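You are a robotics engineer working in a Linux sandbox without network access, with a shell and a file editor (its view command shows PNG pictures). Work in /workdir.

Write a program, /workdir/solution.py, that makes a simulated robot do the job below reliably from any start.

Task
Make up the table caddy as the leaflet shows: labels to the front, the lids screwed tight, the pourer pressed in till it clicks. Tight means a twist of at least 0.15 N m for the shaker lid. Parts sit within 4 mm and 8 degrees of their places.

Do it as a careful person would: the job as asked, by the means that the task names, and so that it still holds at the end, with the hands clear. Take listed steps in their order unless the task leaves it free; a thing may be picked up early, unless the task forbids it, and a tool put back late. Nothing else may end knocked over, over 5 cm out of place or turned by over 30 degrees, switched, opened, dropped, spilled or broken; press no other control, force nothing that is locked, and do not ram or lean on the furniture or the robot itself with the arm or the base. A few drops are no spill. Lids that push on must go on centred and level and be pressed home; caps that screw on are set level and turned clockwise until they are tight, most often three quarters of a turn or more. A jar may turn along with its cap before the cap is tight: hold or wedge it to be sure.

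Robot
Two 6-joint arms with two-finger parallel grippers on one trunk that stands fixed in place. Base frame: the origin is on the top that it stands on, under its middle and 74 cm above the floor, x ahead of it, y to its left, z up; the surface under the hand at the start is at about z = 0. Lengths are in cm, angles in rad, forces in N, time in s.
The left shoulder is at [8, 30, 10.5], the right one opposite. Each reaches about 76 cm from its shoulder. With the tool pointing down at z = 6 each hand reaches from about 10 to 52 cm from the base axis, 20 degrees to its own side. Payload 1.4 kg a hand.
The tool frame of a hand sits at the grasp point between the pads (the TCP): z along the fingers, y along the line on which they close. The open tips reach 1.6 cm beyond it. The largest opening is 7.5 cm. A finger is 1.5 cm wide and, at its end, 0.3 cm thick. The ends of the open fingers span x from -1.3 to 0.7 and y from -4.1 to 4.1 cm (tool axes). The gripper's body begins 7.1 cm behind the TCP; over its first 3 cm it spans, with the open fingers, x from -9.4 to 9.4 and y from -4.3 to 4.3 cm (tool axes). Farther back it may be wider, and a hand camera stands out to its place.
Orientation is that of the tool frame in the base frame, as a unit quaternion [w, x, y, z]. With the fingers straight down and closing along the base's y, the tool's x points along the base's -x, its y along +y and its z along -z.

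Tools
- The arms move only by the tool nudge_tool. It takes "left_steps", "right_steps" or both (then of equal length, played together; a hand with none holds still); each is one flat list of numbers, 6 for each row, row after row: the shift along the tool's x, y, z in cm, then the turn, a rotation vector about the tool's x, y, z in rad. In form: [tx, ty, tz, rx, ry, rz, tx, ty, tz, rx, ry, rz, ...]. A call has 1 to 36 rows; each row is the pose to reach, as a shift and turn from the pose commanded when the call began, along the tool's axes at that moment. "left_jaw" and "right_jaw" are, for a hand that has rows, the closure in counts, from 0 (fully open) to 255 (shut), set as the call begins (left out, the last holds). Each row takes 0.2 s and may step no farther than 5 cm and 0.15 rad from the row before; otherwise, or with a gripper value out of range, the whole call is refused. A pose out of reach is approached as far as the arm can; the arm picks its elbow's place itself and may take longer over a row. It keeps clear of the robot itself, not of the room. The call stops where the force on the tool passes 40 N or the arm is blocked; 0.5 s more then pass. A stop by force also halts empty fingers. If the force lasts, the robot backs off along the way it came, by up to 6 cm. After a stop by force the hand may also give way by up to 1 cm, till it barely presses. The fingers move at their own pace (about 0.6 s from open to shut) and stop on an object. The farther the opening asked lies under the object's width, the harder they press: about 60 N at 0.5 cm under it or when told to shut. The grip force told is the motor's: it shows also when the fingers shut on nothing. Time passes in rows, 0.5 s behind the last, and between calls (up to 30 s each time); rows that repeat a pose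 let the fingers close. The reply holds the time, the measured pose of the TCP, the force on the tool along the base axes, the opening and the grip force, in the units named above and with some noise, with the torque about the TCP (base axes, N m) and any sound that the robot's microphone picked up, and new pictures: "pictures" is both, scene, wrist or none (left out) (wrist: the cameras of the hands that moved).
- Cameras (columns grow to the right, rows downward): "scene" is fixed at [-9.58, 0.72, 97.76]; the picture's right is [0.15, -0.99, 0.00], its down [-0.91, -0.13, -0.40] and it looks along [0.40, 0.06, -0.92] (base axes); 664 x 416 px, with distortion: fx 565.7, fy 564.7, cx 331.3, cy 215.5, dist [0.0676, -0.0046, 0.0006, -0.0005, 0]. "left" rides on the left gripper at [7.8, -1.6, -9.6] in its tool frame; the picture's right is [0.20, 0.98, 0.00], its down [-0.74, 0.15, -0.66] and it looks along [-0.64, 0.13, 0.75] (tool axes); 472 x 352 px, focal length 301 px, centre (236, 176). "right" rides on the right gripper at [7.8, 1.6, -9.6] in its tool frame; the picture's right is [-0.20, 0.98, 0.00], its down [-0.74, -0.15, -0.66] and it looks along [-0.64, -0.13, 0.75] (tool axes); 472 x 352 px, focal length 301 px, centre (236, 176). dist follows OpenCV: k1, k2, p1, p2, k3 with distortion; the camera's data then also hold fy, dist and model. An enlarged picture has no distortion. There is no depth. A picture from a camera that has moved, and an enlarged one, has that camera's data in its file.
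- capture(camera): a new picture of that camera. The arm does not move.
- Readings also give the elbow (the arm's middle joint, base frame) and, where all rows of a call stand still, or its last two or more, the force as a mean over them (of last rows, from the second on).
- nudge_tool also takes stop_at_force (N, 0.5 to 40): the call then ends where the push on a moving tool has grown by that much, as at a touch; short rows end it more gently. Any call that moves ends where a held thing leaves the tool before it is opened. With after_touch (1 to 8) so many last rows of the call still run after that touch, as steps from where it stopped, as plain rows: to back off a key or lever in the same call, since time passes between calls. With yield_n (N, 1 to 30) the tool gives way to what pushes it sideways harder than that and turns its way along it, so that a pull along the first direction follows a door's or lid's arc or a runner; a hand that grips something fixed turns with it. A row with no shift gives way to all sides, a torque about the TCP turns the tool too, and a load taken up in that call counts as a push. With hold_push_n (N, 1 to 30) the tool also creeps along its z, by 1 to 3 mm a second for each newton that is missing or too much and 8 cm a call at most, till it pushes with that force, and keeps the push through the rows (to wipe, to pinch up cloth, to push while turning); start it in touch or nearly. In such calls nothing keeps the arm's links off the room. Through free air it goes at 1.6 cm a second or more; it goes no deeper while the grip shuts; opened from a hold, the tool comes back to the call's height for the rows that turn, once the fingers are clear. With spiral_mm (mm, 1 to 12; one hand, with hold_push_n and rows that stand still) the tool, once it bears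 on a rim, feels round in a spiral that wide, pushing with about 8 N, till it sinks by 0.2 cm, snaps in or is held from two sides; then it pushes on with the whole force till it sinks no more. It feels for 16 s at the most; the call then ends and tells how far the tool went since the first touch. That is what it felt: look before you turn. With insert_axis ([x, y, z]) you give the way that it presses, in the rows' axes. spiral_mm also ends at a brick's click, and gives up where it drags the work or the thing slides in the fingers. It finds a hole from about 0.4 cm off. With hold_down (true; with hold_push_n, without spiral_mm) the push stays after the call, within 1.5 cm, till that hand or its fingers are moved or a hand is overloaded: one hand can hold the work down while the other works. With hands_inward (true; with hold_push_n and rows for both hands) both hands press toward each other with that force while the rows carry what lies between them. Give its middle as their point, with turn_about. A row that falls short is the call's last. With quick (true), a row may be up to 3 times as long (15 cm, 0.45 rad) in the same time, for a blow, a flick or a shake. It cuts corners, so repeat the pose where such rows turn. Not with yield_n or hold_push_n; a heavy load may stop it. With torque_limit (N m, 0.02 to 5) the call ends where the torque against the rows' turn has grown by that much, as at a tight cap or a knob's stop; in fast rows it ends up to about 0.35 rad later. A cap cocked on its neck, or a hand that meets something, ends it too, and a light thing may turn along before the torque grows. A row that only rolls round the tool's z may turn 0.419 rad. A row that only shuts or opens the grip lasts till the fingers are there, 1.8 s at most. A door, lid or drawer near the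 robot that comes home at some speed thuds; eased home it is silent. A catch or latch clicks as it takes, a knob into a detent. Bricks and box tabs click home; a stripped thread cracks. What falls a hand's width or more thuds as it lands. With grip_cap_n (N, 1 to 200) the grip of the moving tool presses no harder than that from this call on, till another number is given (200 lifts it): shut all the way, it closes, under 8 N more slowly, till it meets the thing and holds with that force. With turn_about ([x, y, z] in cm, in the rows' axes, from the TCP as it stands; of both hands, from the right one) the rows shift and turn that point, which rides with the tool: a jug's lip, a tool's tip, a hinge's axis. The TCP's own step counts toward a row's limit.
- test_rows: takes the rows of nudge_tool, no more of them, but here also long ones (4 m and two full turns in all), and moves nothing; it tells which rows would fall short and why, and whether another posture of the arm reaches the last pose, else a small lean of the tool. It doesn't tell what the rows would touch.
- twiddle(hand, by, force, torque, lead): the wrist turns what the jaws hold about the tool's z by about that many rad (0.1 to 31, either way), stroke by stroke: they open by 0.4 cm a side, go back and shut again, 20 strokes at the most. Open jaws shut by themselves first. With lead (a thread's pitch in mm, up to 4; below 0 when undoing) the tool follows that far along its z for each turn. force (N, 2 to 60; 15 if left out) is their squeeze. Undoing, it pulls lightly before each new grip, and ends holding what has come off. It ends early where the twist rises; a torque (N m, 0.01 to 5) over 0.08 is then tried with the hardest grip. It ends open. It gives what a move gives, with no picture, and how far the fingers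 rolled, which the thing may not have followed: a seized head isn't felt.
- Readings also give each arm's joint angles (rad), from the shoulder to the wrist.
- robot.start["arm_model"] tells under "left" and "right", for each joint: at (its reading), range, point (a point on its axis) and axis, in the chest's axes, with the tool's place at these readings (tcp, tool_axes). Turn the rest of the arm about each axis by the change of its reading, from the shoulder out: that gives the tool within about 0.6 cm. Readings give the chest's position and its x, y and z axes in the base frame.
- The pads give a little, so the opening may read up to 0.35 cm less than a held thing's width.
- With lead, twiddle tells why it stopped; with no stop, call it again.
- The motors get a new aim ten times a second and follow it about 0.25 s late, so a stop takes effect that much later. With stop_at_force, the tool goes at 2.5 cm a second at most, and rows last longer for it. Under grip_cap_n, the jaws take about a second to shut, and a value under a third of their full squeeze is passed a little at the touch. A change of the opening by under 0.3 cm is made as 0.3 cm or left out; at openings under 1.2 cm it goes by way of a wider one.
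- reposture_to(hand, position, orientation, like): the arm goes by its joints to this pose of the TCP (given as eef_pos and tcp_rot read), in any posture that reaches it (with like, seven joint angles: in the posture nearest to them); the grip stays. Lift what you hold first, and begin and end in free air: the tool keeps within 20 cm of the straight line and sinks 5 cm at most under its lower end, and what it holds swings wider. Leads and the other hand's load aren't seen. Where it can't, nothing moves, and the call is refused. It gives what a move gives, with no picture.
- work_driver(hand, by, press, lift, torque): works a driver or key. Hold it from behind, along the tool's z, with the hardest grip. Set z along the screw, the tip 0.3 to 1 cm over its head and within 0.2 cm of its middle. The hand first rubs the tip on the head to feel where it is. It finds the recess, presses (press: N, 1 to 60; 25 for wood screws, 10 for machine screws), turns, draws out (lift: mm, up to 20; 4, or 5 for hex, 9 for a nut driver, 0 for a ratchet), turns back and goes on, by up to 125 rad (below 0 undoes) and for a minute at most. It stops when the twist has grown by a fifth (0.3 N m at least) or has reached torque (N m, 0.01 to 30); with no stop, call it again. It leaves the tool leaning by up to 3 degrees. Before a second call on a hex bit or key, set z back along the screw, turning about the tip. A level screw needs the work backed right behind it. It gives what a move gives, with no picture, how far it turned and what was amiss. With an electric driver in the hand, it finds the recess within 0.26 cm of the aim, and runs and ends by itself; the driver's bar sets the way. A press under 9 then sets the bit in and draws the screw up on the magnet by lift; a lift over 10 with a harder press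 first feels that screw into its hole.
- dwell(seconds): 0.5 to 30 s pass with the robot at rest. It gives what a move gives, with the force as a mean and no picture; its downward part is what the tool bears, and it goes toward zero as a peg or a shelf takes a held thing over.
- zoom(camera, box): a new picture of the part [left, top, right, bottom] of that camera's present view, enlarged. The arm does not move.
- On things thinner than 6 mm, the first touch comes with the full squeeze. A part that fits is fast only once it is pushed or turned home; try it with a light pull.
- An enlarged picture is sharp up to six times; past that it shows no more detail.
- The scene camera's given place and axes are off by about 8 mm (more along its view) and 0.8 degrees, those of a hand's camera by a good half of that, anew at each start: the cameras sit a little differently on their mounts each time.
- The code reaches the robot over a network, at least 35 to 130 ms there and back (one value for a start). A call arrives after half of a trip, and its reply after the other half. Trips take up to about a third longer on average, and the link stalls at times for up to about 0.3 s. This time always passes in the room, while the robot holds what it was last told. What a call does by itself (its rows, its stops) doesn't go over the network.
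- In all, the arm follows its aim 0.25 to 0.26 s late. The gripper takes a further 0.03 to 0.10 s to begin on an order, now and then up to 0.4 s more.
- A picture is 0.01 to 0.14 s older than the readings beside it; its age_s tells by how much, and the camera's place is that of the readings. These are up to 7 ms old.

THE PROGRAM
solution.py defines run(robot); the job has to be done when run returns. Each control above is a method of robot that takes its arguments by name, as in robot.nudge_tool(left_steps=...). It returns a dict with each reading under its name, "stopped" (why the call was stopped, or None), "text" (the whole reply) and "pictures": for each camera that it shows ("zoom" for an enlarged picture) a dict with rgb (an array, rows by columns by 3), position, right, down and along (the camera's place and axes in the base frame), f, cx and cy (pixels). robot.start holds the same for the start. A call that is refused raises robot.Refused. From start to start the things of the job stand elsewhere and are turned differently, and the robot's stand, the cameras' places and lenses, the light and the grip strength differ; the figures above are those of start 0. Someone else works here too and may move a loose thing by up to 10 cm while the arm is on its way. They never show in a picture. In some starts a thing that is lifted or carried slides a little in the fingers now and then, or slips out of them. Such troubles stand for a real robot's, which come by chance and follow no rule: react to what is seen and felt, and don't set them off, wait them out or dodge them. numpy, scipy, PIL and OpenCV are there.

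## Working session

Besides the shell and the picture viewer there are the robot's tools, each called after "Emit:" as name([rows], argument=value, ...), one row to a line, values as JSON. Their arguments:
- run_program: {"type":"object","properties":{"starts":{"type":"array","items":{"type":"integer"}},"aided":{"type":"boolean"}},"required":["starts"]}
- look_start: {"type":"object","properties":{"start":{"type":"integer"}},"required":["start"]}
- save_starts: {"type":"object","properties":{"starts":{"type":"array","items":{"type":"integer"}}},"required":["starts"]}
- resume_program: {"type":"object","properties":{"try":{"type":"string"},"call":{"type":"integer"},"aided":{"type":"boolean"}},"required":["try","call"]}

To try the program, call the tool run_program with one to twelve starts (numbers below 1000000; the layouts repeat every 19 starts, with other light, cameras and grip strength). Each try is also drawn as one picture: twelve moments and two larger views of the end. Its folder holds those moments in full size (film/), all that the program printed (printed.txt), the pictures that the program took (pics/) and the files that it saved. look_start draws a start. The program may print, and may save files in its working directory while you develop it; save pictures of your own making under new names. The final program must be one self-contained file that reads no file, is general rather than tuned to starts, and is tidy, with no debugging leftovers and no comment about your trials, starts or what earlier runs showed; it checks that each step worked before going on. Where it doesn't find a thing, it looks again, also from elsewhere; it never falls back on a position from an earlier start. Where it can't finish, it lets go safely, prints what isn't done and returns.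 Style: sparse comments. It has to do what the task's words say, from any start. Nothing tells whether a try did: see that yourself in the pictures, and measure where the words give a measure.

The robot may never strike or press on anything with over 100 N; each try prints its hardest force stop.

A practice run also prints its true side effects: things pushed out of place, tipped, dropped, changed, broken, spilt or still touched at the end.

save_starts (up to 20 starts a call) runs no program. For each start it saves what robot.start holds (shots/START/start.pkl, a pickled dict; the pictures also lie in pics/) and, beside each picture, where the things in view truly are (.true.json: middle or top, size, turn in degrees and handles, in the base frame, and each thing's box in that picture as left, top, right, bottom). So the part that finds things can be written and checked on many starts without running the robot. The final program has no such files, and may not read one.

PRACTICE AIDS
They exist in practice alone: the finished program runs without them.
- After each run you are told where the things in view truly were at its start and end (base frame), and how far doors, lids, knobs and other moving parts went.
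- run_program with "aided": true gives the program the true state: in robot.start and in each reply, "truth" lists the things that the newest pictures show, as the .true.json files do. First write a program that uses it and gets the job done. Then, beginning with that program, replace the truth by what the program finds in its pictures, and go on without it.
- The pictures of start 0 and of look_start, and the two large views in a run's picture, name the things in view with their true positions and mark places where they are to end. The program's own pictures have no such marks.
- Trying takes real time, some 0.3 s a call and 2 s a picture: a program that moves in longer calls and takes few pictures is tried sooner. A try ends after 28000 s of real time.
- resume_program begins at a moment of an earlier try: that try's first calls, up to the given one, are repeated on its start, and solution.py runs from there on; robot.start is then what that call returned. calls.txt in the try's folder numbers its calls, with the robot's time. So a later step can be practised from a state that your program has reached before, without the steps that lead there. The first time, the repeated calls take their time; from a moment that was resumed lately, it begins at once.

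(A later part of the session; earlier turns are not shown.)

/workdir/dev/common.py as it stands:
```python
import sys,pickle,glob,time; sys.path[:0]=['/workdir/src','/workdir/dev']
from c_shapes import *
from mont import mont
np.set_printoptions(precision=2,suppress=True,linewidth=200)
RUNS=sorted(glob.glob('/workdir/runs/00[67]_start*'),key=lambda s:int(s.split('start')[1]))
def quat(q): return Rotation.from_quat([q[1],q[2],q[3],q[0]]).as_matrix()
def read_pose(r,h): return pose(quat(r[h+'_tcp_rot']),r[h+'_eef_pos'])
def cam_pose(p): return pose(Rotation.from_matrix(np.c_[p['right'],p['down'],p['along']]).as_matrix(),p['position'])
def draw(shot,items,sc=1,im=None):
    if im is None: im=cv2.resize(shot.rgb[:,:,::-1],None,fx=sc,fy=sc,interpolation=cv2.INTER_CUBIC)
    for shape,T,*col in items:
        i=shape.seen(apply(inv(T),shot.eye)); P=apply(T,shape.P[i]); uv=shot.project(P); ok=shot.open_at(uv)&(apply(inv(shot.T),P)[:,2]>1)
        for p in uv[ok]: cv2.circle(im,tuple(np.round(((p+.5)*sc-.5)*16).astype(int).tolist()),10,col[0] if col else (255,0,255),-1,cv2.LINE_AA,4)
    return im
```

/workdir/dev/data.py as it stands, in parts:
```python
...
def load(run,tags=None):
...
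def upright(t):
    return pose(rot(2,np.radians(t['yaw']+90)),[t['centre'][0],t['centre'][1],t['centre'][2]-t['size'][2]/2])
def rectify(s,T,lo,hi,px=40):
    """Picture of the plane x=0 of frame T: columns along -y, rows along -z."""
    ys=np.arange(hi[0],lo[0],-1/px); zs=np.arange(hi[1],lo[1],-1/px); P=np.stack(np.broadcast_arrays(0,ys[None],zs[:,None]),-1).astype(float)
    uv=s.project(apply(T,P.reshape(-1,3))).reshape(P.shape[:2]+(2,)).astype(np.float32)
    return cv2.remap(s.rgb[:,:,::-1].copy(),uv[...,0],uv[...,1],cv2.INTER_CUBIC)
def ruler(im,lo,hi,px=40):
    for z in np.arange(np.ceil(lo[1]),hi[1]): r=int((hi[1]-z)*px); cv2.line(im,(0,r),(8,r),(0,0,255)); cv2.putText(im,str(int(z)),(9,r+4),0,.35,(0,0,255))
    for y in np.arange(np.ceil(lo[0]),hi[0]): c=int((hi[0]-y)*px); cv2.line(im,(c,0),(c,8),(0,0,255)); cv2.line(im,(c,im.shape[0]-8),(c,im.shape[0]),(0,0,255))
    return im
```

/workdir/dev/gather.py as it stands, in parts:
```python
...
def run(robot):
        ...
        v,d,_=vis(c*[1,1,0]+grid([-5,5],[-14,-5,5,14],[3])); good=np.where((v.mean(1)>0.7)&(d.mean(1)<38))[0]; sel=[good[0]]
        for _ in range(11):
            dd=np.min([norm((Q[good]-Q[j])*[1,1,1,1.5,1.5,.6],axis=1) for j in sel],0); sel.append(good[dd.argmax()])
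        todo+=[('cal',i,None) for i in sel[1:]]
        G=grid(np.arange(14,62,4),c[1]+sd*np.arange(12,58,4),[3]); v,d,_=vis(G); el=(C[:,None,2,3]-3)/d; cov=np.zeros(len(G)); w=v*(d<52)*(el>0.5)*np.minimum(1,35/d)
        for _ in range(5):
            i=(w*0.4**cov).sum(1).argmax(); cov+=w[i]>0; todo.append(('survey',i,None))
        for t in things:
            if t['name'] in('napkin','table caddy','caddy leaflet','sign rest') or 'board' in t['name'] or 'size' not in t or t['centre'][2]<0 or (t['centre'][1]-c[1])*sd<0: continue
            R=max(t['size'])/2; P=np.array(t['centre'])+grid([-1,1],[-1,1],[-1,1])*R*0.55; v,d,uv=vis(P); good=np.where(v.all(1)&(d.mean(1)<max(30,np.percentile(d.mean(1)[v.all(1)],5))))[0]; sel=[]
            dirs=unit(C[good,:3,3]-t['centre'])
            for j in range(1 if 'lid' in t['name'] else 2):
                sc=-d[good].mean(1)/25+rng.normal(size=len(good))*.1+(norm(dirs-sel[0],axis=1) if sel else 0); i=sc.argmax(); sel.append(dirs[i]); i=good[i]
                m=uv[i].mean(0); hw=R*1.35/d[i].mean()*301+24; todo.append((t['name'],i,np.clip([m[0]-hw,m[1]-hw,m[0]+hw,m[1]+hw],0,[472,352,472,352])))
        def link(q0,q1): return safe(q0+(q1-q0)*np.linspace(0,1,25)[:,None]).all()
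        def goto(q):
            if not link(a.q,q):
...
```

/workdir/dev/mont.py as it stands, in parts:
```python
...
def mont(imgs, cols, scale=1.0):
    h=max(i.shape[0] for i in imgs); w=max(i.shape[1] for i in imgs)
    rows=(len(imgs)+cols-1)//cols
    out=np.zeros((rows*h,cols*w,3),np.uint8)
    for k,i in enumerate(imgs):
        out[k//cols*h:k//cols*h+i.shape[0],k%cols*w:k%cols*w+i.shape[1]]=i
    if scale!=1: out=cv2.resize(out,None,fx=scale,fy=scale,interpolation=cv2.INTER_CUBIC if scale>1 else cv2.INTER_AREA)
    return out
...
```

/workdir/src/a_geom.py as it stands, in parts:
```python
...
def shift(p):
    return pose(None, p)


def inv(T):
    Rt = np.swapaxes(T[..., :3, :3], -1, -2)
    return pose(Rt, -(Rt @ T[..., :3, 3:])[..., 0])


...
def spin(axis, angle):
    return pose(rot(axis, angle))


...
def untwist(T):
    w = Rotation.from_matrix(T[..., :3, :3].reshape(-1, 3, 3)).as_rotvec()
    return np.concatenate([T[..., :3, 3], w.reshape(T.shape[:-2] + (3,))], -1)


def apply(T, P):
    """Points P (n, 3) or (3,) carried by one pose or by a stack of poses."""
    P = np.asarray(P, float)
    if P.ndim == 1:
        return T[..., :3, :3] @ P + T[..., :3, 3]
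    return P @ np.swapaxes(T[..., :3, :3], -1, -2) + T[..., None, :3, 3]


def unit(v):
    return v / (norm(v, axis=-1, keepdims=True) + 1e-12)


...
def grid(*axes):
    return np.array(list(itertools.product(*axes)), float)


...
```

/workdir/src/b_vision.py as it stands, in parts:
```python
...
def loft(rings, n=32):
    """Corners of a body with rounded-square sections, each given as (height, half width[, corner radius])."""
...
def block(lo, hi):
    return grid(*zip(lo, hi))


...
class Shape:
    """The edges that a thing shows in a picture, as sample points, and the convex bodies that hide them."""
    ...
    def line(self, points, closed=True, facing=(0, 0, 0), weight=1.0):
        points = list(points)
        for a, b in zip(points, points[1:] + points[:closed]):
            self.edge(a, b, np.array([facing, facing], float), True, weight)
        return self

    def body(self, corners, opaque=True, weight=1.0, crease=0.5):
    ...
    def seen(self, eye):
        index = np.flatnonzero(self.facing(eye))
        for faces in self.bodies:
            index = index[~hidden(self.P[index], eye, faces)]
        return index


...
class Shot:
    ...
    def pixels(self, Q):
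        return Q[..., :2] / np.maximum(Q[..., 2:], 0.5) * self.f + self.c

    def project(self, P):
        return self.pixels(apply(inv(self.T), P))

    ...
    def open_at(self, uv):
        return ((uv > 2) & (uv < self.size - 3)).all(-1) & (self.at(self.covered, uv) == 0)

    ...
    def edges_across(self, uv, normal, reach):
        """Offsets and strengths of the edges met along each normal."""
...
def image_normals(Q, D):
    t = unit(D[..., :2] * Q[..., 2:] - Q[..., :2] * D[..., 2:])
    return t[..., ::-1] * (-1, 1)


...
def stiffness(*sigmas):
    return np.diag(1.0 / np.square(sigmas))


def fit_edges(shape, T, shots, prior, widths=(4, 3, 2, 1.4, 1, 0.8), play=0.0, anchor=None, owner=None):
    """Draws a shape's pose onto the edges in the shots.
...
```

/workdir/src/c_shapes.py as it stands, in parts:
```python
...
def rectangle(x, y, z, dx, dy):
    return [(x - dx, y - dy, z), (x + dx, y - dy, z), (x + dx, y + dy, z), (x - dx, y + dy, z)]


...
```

View /workdir/v/a.png

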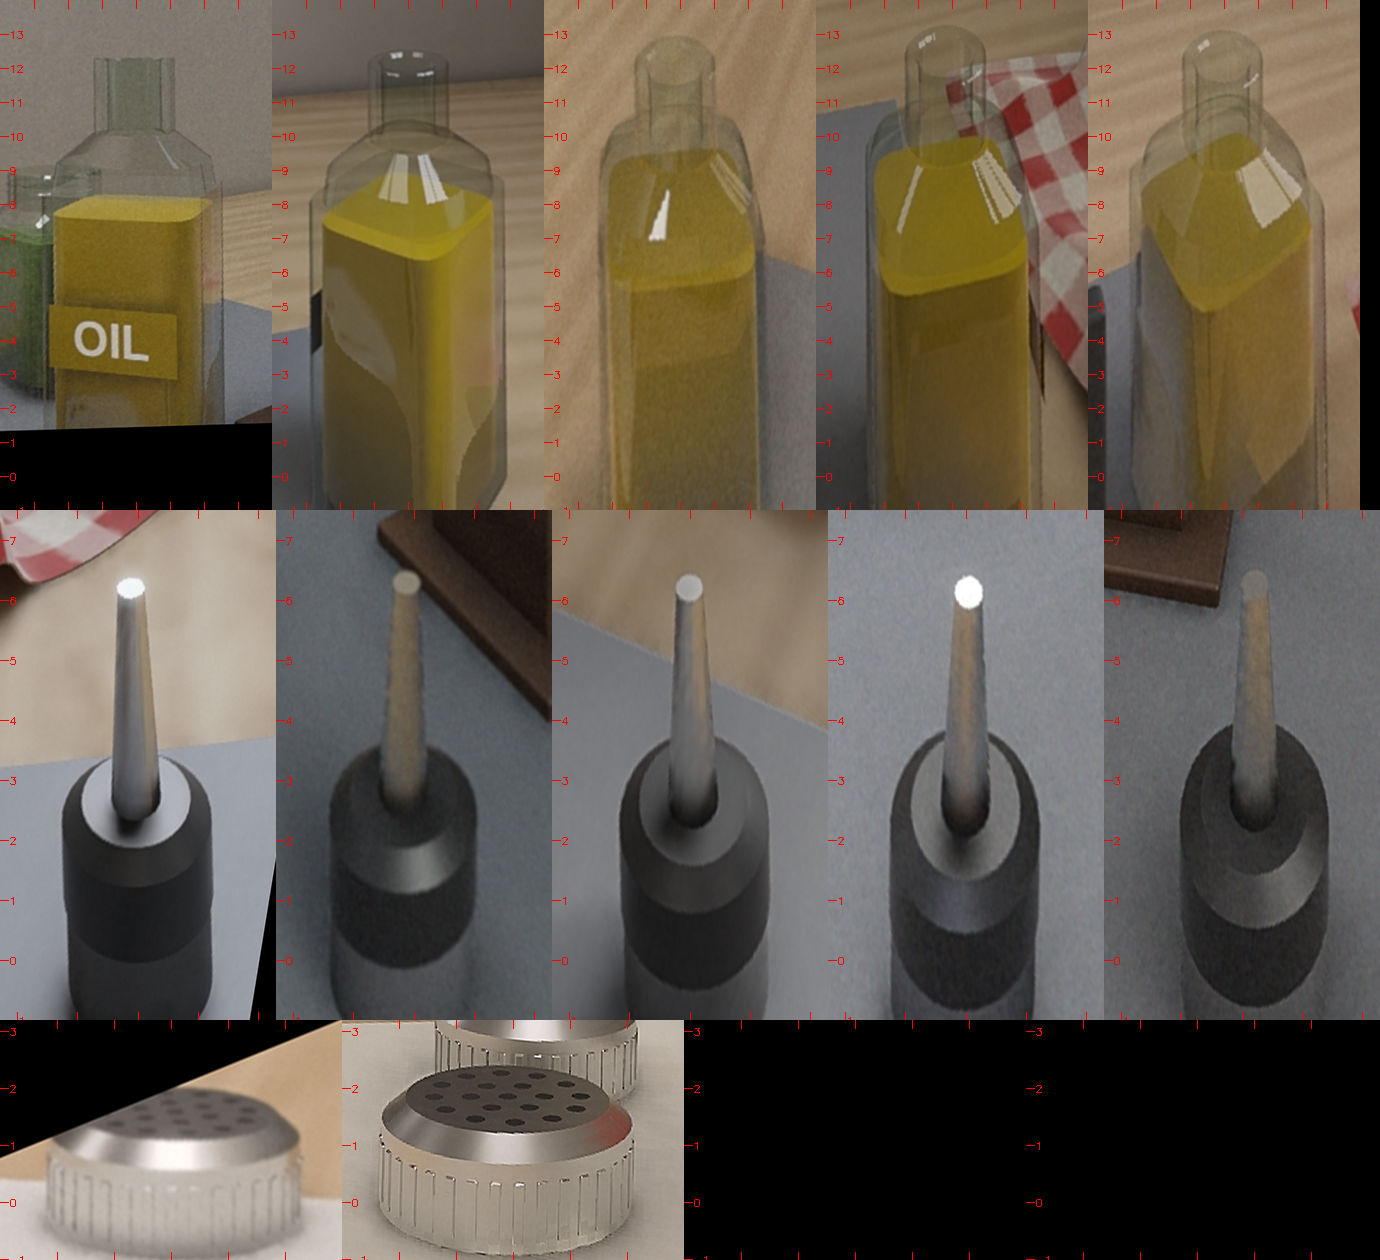

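```bash
cd /workdir && cat > dev/m2.py <<'EOF'
from data import *
out=[];leaf=[]
for run in RUNS:
    th,S=load(run)
    t=[t for t in th if t['name']=='table number sign'][0]; T=upright(t)
    l=[t for t in th if t['name']=='caddy leaflet'][0]; TL=upright(l)@shift([-9.65,0,0])@spin(1,np.radians(20)); best=None
    for s in S:
        if s.tag=='zoom table number sign':
            d=unit(apply(inv(T),s.eye)-[0,0,7]); out.append((-abs(d[0]),d[0],ruler(rectify(s,T,(-4,-1),(4,15),30),(-4,-1),(4,15),30)))
        if not s.tag.startswith('zoom'):
            P=apply(TL,grid([0],np.arange(-20,21,4),np.arange(2,28,4))); k=(s.open_at(s.project(P))&(apply(inv(s.T),P)[:,2]>1)).mean()
            if best is None or k>best[0]: best=(k,s)
    leaf.append(ruler(rectify(best[1],TL,(-23,-1),(23,30),7.5),(-23,-1),(23,30),7.5))
out.sort(key=lambda o:o[0]); print([round(o[1],2) for o in out]); back=[o for o in out if o[1]>0][:2]
I=[mont([o[2] for o in out[:4]+back],6),mont(leaf[:12],4)]; w=max(i.shape[1] for i in I)
cv2.imwrite('/workdir/v/a.png',np.vstack([np.pad(i,((0,0),(0,w-i.shape[1]),(0,0))) for i in I]))
EOF
export OMP_NUM_THREADS=1 OPENBLAS_NUM_THREADS=1; python dev/m2.py
```

```text
[np.float64(-0.82), np.float64(-0.78), np.float64(-0.52), np.float64(-0.51), np.float64(-0.49), np.float64(-0.46), np.float64(-0.41), np.float64(-0.4), np.float64(-0.39), np.float64(-0.37), np.float64(-0.36), np.float64(-0.35), np.float64(-0.31), np.float64(0.29), np.float64(-0.26), np.float64(-0.25), np.float64(-0.22), np.float64(-0.21), np.float64(-0.15), np.float64(0.13), np.float64(-0.1), np.float64(0.09), np.float64(-0.08), np.float64(-0.06), np.float64(-0.04), np.float64(-0.04), np.float64(0.03), np.float64(-0.02)]
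```

View /workdir/v/a.png

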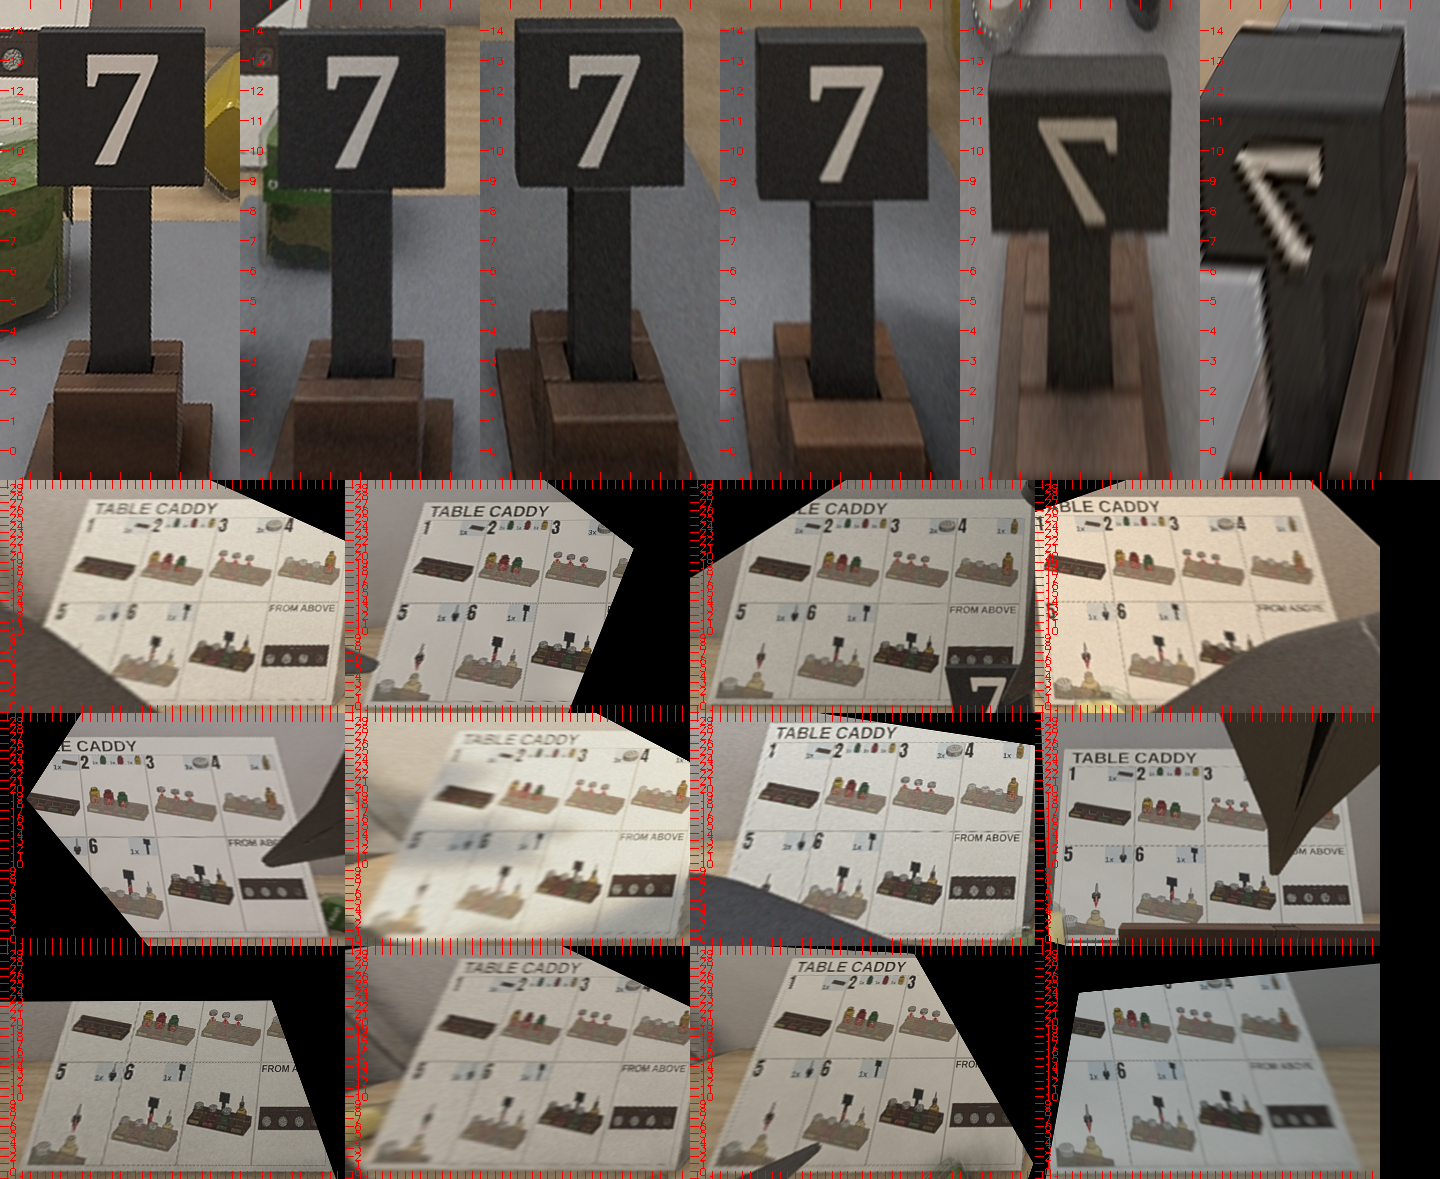

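```bash
cd /workdir && cat > dev/m3.py <<'EOF'
from data import *
from multiprocessing import Pool
cv2.setNumThreads(1)
def ring(z,half,corner=None,n=32): return loft([(z,half,corner or half)],n)
def rect(x,y,z,dx,dy): return rectangle(x,y,z,dx,dy)
def jar(p):
    s=Shape(0.4); s.body(loft([(p['c0'],p['hc'],p['rc']),(p['c1'],p['hc'],p['rc'])]))
    s.body(loft([(p['g0'],p['hg'],p['rg']),(p['g1'],p['hg'],p['rg'])]),False,.5)
    s.body(loft([(p['n0'],p['rn']),(p['n1'],p['rn'])]),False,.5,crease=9); s.line(ring(p['n1'],p['rn']),weight=.5); s.line(ring(p['n1'],p['ri']),weight=.5); s.line(ring(p['n0'],p['ri']),weight=.3)
    s.line([(-2.32,y,z) for z,y,_ in rect((p['l0']+p['l1'])/2,0,0,(p['l1']-p['l0'])/2,p['lh'])])
    return s
def lid(p):
    s=Shape(0.3); s.body(loft([(p['z0'],p['r']),(p['z1'],p['r']),(p['z2'],p['r2'])])); return s
def pourer(p):
    s=Shape(0.2); s.body(loft([(p['z0'],p['r']),(p['z1'],p['r']),(p['z2'],p['r2'])])); s.body(loft([(p['z2'],p['s0']),(p['z3'],p['s1'])],16)); s.body(loft([(p['c0'],p['rc']),(p['z0'],p['rc'])])); return s
def sign(p):
    s=Shape(0.5); s.body(block((-p['t'],-p['w'],p['z0']),(p['t'],p['w'],p['z1']))); s.body(block((-p['ts'],-p['ws'],3),(p['ts'],p['ws'],p['z0']))); return s
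def rest(p):
    s=Shape(0.5); s.body(block((-p['a'],-p['b'],0),(p['a'],p['b'],p['z0']))); s.body(block((-p['c'],-p['d'],p['z0']),(p['c'],p['d'],p['z1']))); s.line(rect(0,0,p['z1'],p['e'],p['f'])); return s
def board(p):
    return Shape(1.0).body(block((-p['a'],-p['b'],0),(p['a'],p['b'],p['z'])))
def leaflet(p):
    s=Shape(1.5); P=lambda y,v:(p['x0']+(p['x1']-p['x0'])*v,y,p['z0']+(p['z1']-p['z0'])*v); s.line([P(-p['w'],0),P(p['w'],0),P(p['w'],1),P(-p['w'],1)])
    for v in (p['v0'],p['v1'],p['v2']): s.line([P(-20,v),P(20,v)],False)
    for y in (-2,-1,0,1,2): s.line([P(y*p['u'],p['v0']),P(y*p['u'],p['v2'])],False)
    return s
M={'jar':(jar,('cheese shaker','chilli shaker','oregano shaker'),dict(c0=.4,c1=5.4,hc=2.05,rc=.6,g0=0,g1=5.7,hg=2.3,rg=.8,n0=6.3,n1=7.7,rn=1.78,ri=1.5,l0=2.7,l1=4.5,lh=1.85),.3),
 'cruet':(jar,('oil cruet',),dict(c0=.4,c1=7.9,hc=2.05,rc=.6,g0=0,g1=8.3,hg=2.3,rg=.8,n0=10.1,n1=12.1,rn=1.15,ri=.85,l0=3.6,l1=5.4,lh=1.85),.3),
 'lid':(lid,('shaker lid',),dict(z0=0,z1=1.4,z2=1.8,r=2.2,r2=1.8),.2),
 'pourer':(pourer,('oil pourer',),dict(z0=1.3,z1=2.4,z2=2.7,z3=6.25,r=1.25,r2=.9,s0=.4,s1=.22,c0=-.1,rc=1.2),.2),
 'sign':(sign,('table number sign',),dict(t=.25,w=2.8,z0=9,z1=14.2,ts=.2,ws=1),.2),
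 'rest':(rest,('sign rest',),dict(a=2,b=3,z0=.6,c=1.2,d=1.9,z1=3.5,e=.35,f=1.1),.4),
 'board':(board,('white parts board',),dict(a=13,b=9,z=.8),.4),
 'gboard':(board,('grey parts board',),dict(a=13,b=9,z=.8),.4),
 'leaflet':(leaflet,('caddy leaflet',),dict(x0=-9.65,x1=4,z0=0,z1=26.5,w=21,v0=.035,v1=.47,v2=.92,u=10.1),1.2)}
make,names,p,span=M[sys.argv[1]]; items=[]
if sys.argv[1] in('board','gboard'): print([t['size'] for t in load(RUNS[0],'x')[0] if 'size' in t and t['name'] in names])
for run in RUNS[::2 if sys.argv[1] in('jar','lid','leaflet','board','gboard') else 1]:
    th,S=load(run,('zoom',) if sys.argv[1] not in('leaflet','board','gboard') else ('cal','survey'))
    for s in S: s.rgb=None
    for t in th:
        if t['name'] not in names or t['tilt']>3: continue
        T=upright(t)
        if 'board' in t['name']: T[2,3]=0
        ss=[s for s in S if s.open_at(s.project(np.array([t['centre']])))[0] and apply(inv(s.T),np.array(t['centre']))[2]>5 and (s.tag[5:]==t['name'] or sys.argv[1] in('leaflet','board','gboard','rest'))][:4]
        if ss: items.append([T,T,ss])
print(len(items))
def score(shape,wd=1.0):
    tot=0
    for T,_,ss in items:
        for s in ss:
            Mm=inv(s.T)@T; i=shape.seen(inv(Mm)[:3,3]); Q=apply(Mm,shape.P[i]); uv=s.pixels(Q); k=s.open_at(uv)&(Q[:,2]>1)
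            if k.sum()<4: continue
            i,Q,uv=i[k],Q[k],uv[k]; off,st=s.edges_across(uv,image_normals(Q,shape.D[i]@Mm[:3,:3].T),int(2*wd)+1); tot+=((st*np.exp(-.5*(off/wd)**2)).max(1)-.3)@shape.weight[i]
    return tot
for rd in range(4):
    sh=make(p); big=sys.argv[1]=='leaflet'
    if rd or not big:
      for it in items: it[0]=fit_edges(sh,it[1],it[2],stiffness(.1,.1,.02,.003,.003,.02) if sys.argv[1]!='sign' else stiffness(.1,.1,.02,.02,.03,.02),widths=(2,1.4,1)).T
    for k in p:
        vals=p[k]+np.linspace(-1,1,7)*span*(1,.6,.3,.15)[rd]*(.03 if k[0]=='v' else .2 if k=='u' else 3 if k=='x1' and rd==0 else 1); vals=vals[(vals>0.05)|(p[k]<=0.05)]
        sc=np.array([score(make({**p,k:v}),(2.5 if big else 1.5,1.2,1,1)[rd]) for v in vals]); p[k]=round(float(vals[sc.argmax()]),3)
        if rd==1: print(k,p[k],(sc-sc.max()).round(),end=' | ')
    print(); print(p)
print('shift',np.mean([untwist(inv(a)@b) for b,a,_ in items],0),np.std([untwist(inv(a)@b) for b,a,_ in items],0))
sh=make(p); cv2.imwrite(f'/workdir/v/m_{sys.argv[1]}.pkl.png',mont([draw(type('S',(),{'rgb':ss[0].smooth.astype(np.uint8),'eye':ss[0].eye,'project':ss[0].project,'open_at':ss[0].open_at,'T':ss[0].T})(),[(sh,T)]) for T,_,ss in items[:3]],3))
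EOF
export OMP_NUM_THREADS=1 OPENBLAS_NUM_THREADS=1; (for k in jar lid pourer sign rest; do echo == $k; python dev/m3.py $k 2>&1 | tail -n 2; done > v/o1.txt &  for k in cruet board gboard leaflet; do echo == $k; python dev/m3.py $k 2>&1| tail -n 2; done > v/o2.txt; wait); cat v/o1.txt v/o2.txt
```

```text
== jar
{'c0': 0.225, 'c1': 5.415, 'hc': 2.05, 'rc': 0.83, 'g0': -0.06, 'g1': 5.8, 'hg': 2.3, 'rg': 0.83, 'n0': 6.66, 'n1': 7.385, 'rn': 1.81, 'ri': 1.815, 'l0': 3.0, 'l1': 4.7, 'lh': 1.79}
shift [ 0.   -0.01  0.    0.    0.   -0.  ] [0.04 0.05 0.02 0.   0.   0.01]
== lid
{'z0': -0.01, 'z1': 1.44, 'z2': 1.8, 'r': 2.2, 'r2': 1.8}
shift [-0.01 -0.   -0.   -0.    0.    0.  ] [0.05 0.07 0.01 0.   0.   0.  ]
== pourer
{'z0': 1.203, 'z1': 2.41, 'z2': 2.72, 'z3': 6.24, 'r': 1.25, 'r2': 0.9, 's0': 0.42, 's1': 0.23, 'c0': -0.117, 'rc': 1.237}
shift [ 0.03 -0.02 -0.01  0.    0.   -0.  ] [0.07 0.04 0.05 0.   0.   0.  ]
== sign
{'t': 0.24, 'w': 2.78, 'z0': 8.883, 'z1': 14.14, 'ts': 0.23, 'ws': 0.96}
shift [ 0.02  0.   -0.01  0.    0.    0.  ] [0.09 0.08 0.01 0.01 0.01 0.02]
== rest
{'a': 2.0, 'b': 3.0, 'z0': 0.18, 'c': 1.007, 'd': 1.98, 'z1': 3.167, 'e': 0.37, 'f': 1.84}
shift [ 0.01 -0.02 -0.01  0.    0.    0.  ] [0.07 0.06 0.03 0.   0.   0.01]
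== cruet
{'c0': 0.1, 'c1': 7.9, 'hc': 2.05, 'rc': 0.815, 'g0': -0.195, 'g1': 8.47, 'hg': 2.3, 'rg': 0.8, 'n0': 9.98, 'n1': 12.285, 'rn': 1.15, 'ri': 1.165, 'l0': 3.785, 'l1': 5.6, 'lh': 1.82}
shift [ 0.04 -0.02 -0.01  0.   -0.    0.  ] [0.06 0.07 0.02 0.   0.   0.  ]
== board
{'a': 12.94, 'b': 8.947, 'z': 0.38}
shift [-0.08 -0.02  0.   -0.    0.    0.  ] [0.12 0.08 0.01 0.   0.   0.  ]
== gboard
{'a': 12.807, 'b': 9.0, 'z': 0.607}
shift [-0.05  0.08 -0.01  0.    0.    0.02] [0.03 0.08 0.01 0.   0.   0.01]
== leaflet
{'x0': -9.83, 'x1': 5.68, 'z0': -1.14, 'z1': 25.7, 'w': 21.0, 'v0': 0.033, 'v1': 0.484, 'v2': 0.904, 'u': 10.1}
shift [-0.09 -0.03  0.01 -0.    0.   -0.  ] [0.08 0.08 0.03 0.   0.   0.  ]
```

```bash
cd /workdir && python - <<'EOF'
import cv2,numpy as np
I=[cv2.imread(f'/workdir/v/m_{k}.pkl.png') for k in ('jar','rest','leaflet')]; w=max(i.shape[1] for i in I)
cv2.imwrite('/workdir/v/a.png',np.vstack([np.pad(i,((0,0),(0,w-i.shape[1]),(0,0))) for i in I]))
EOF
```

```text
(no output)
```

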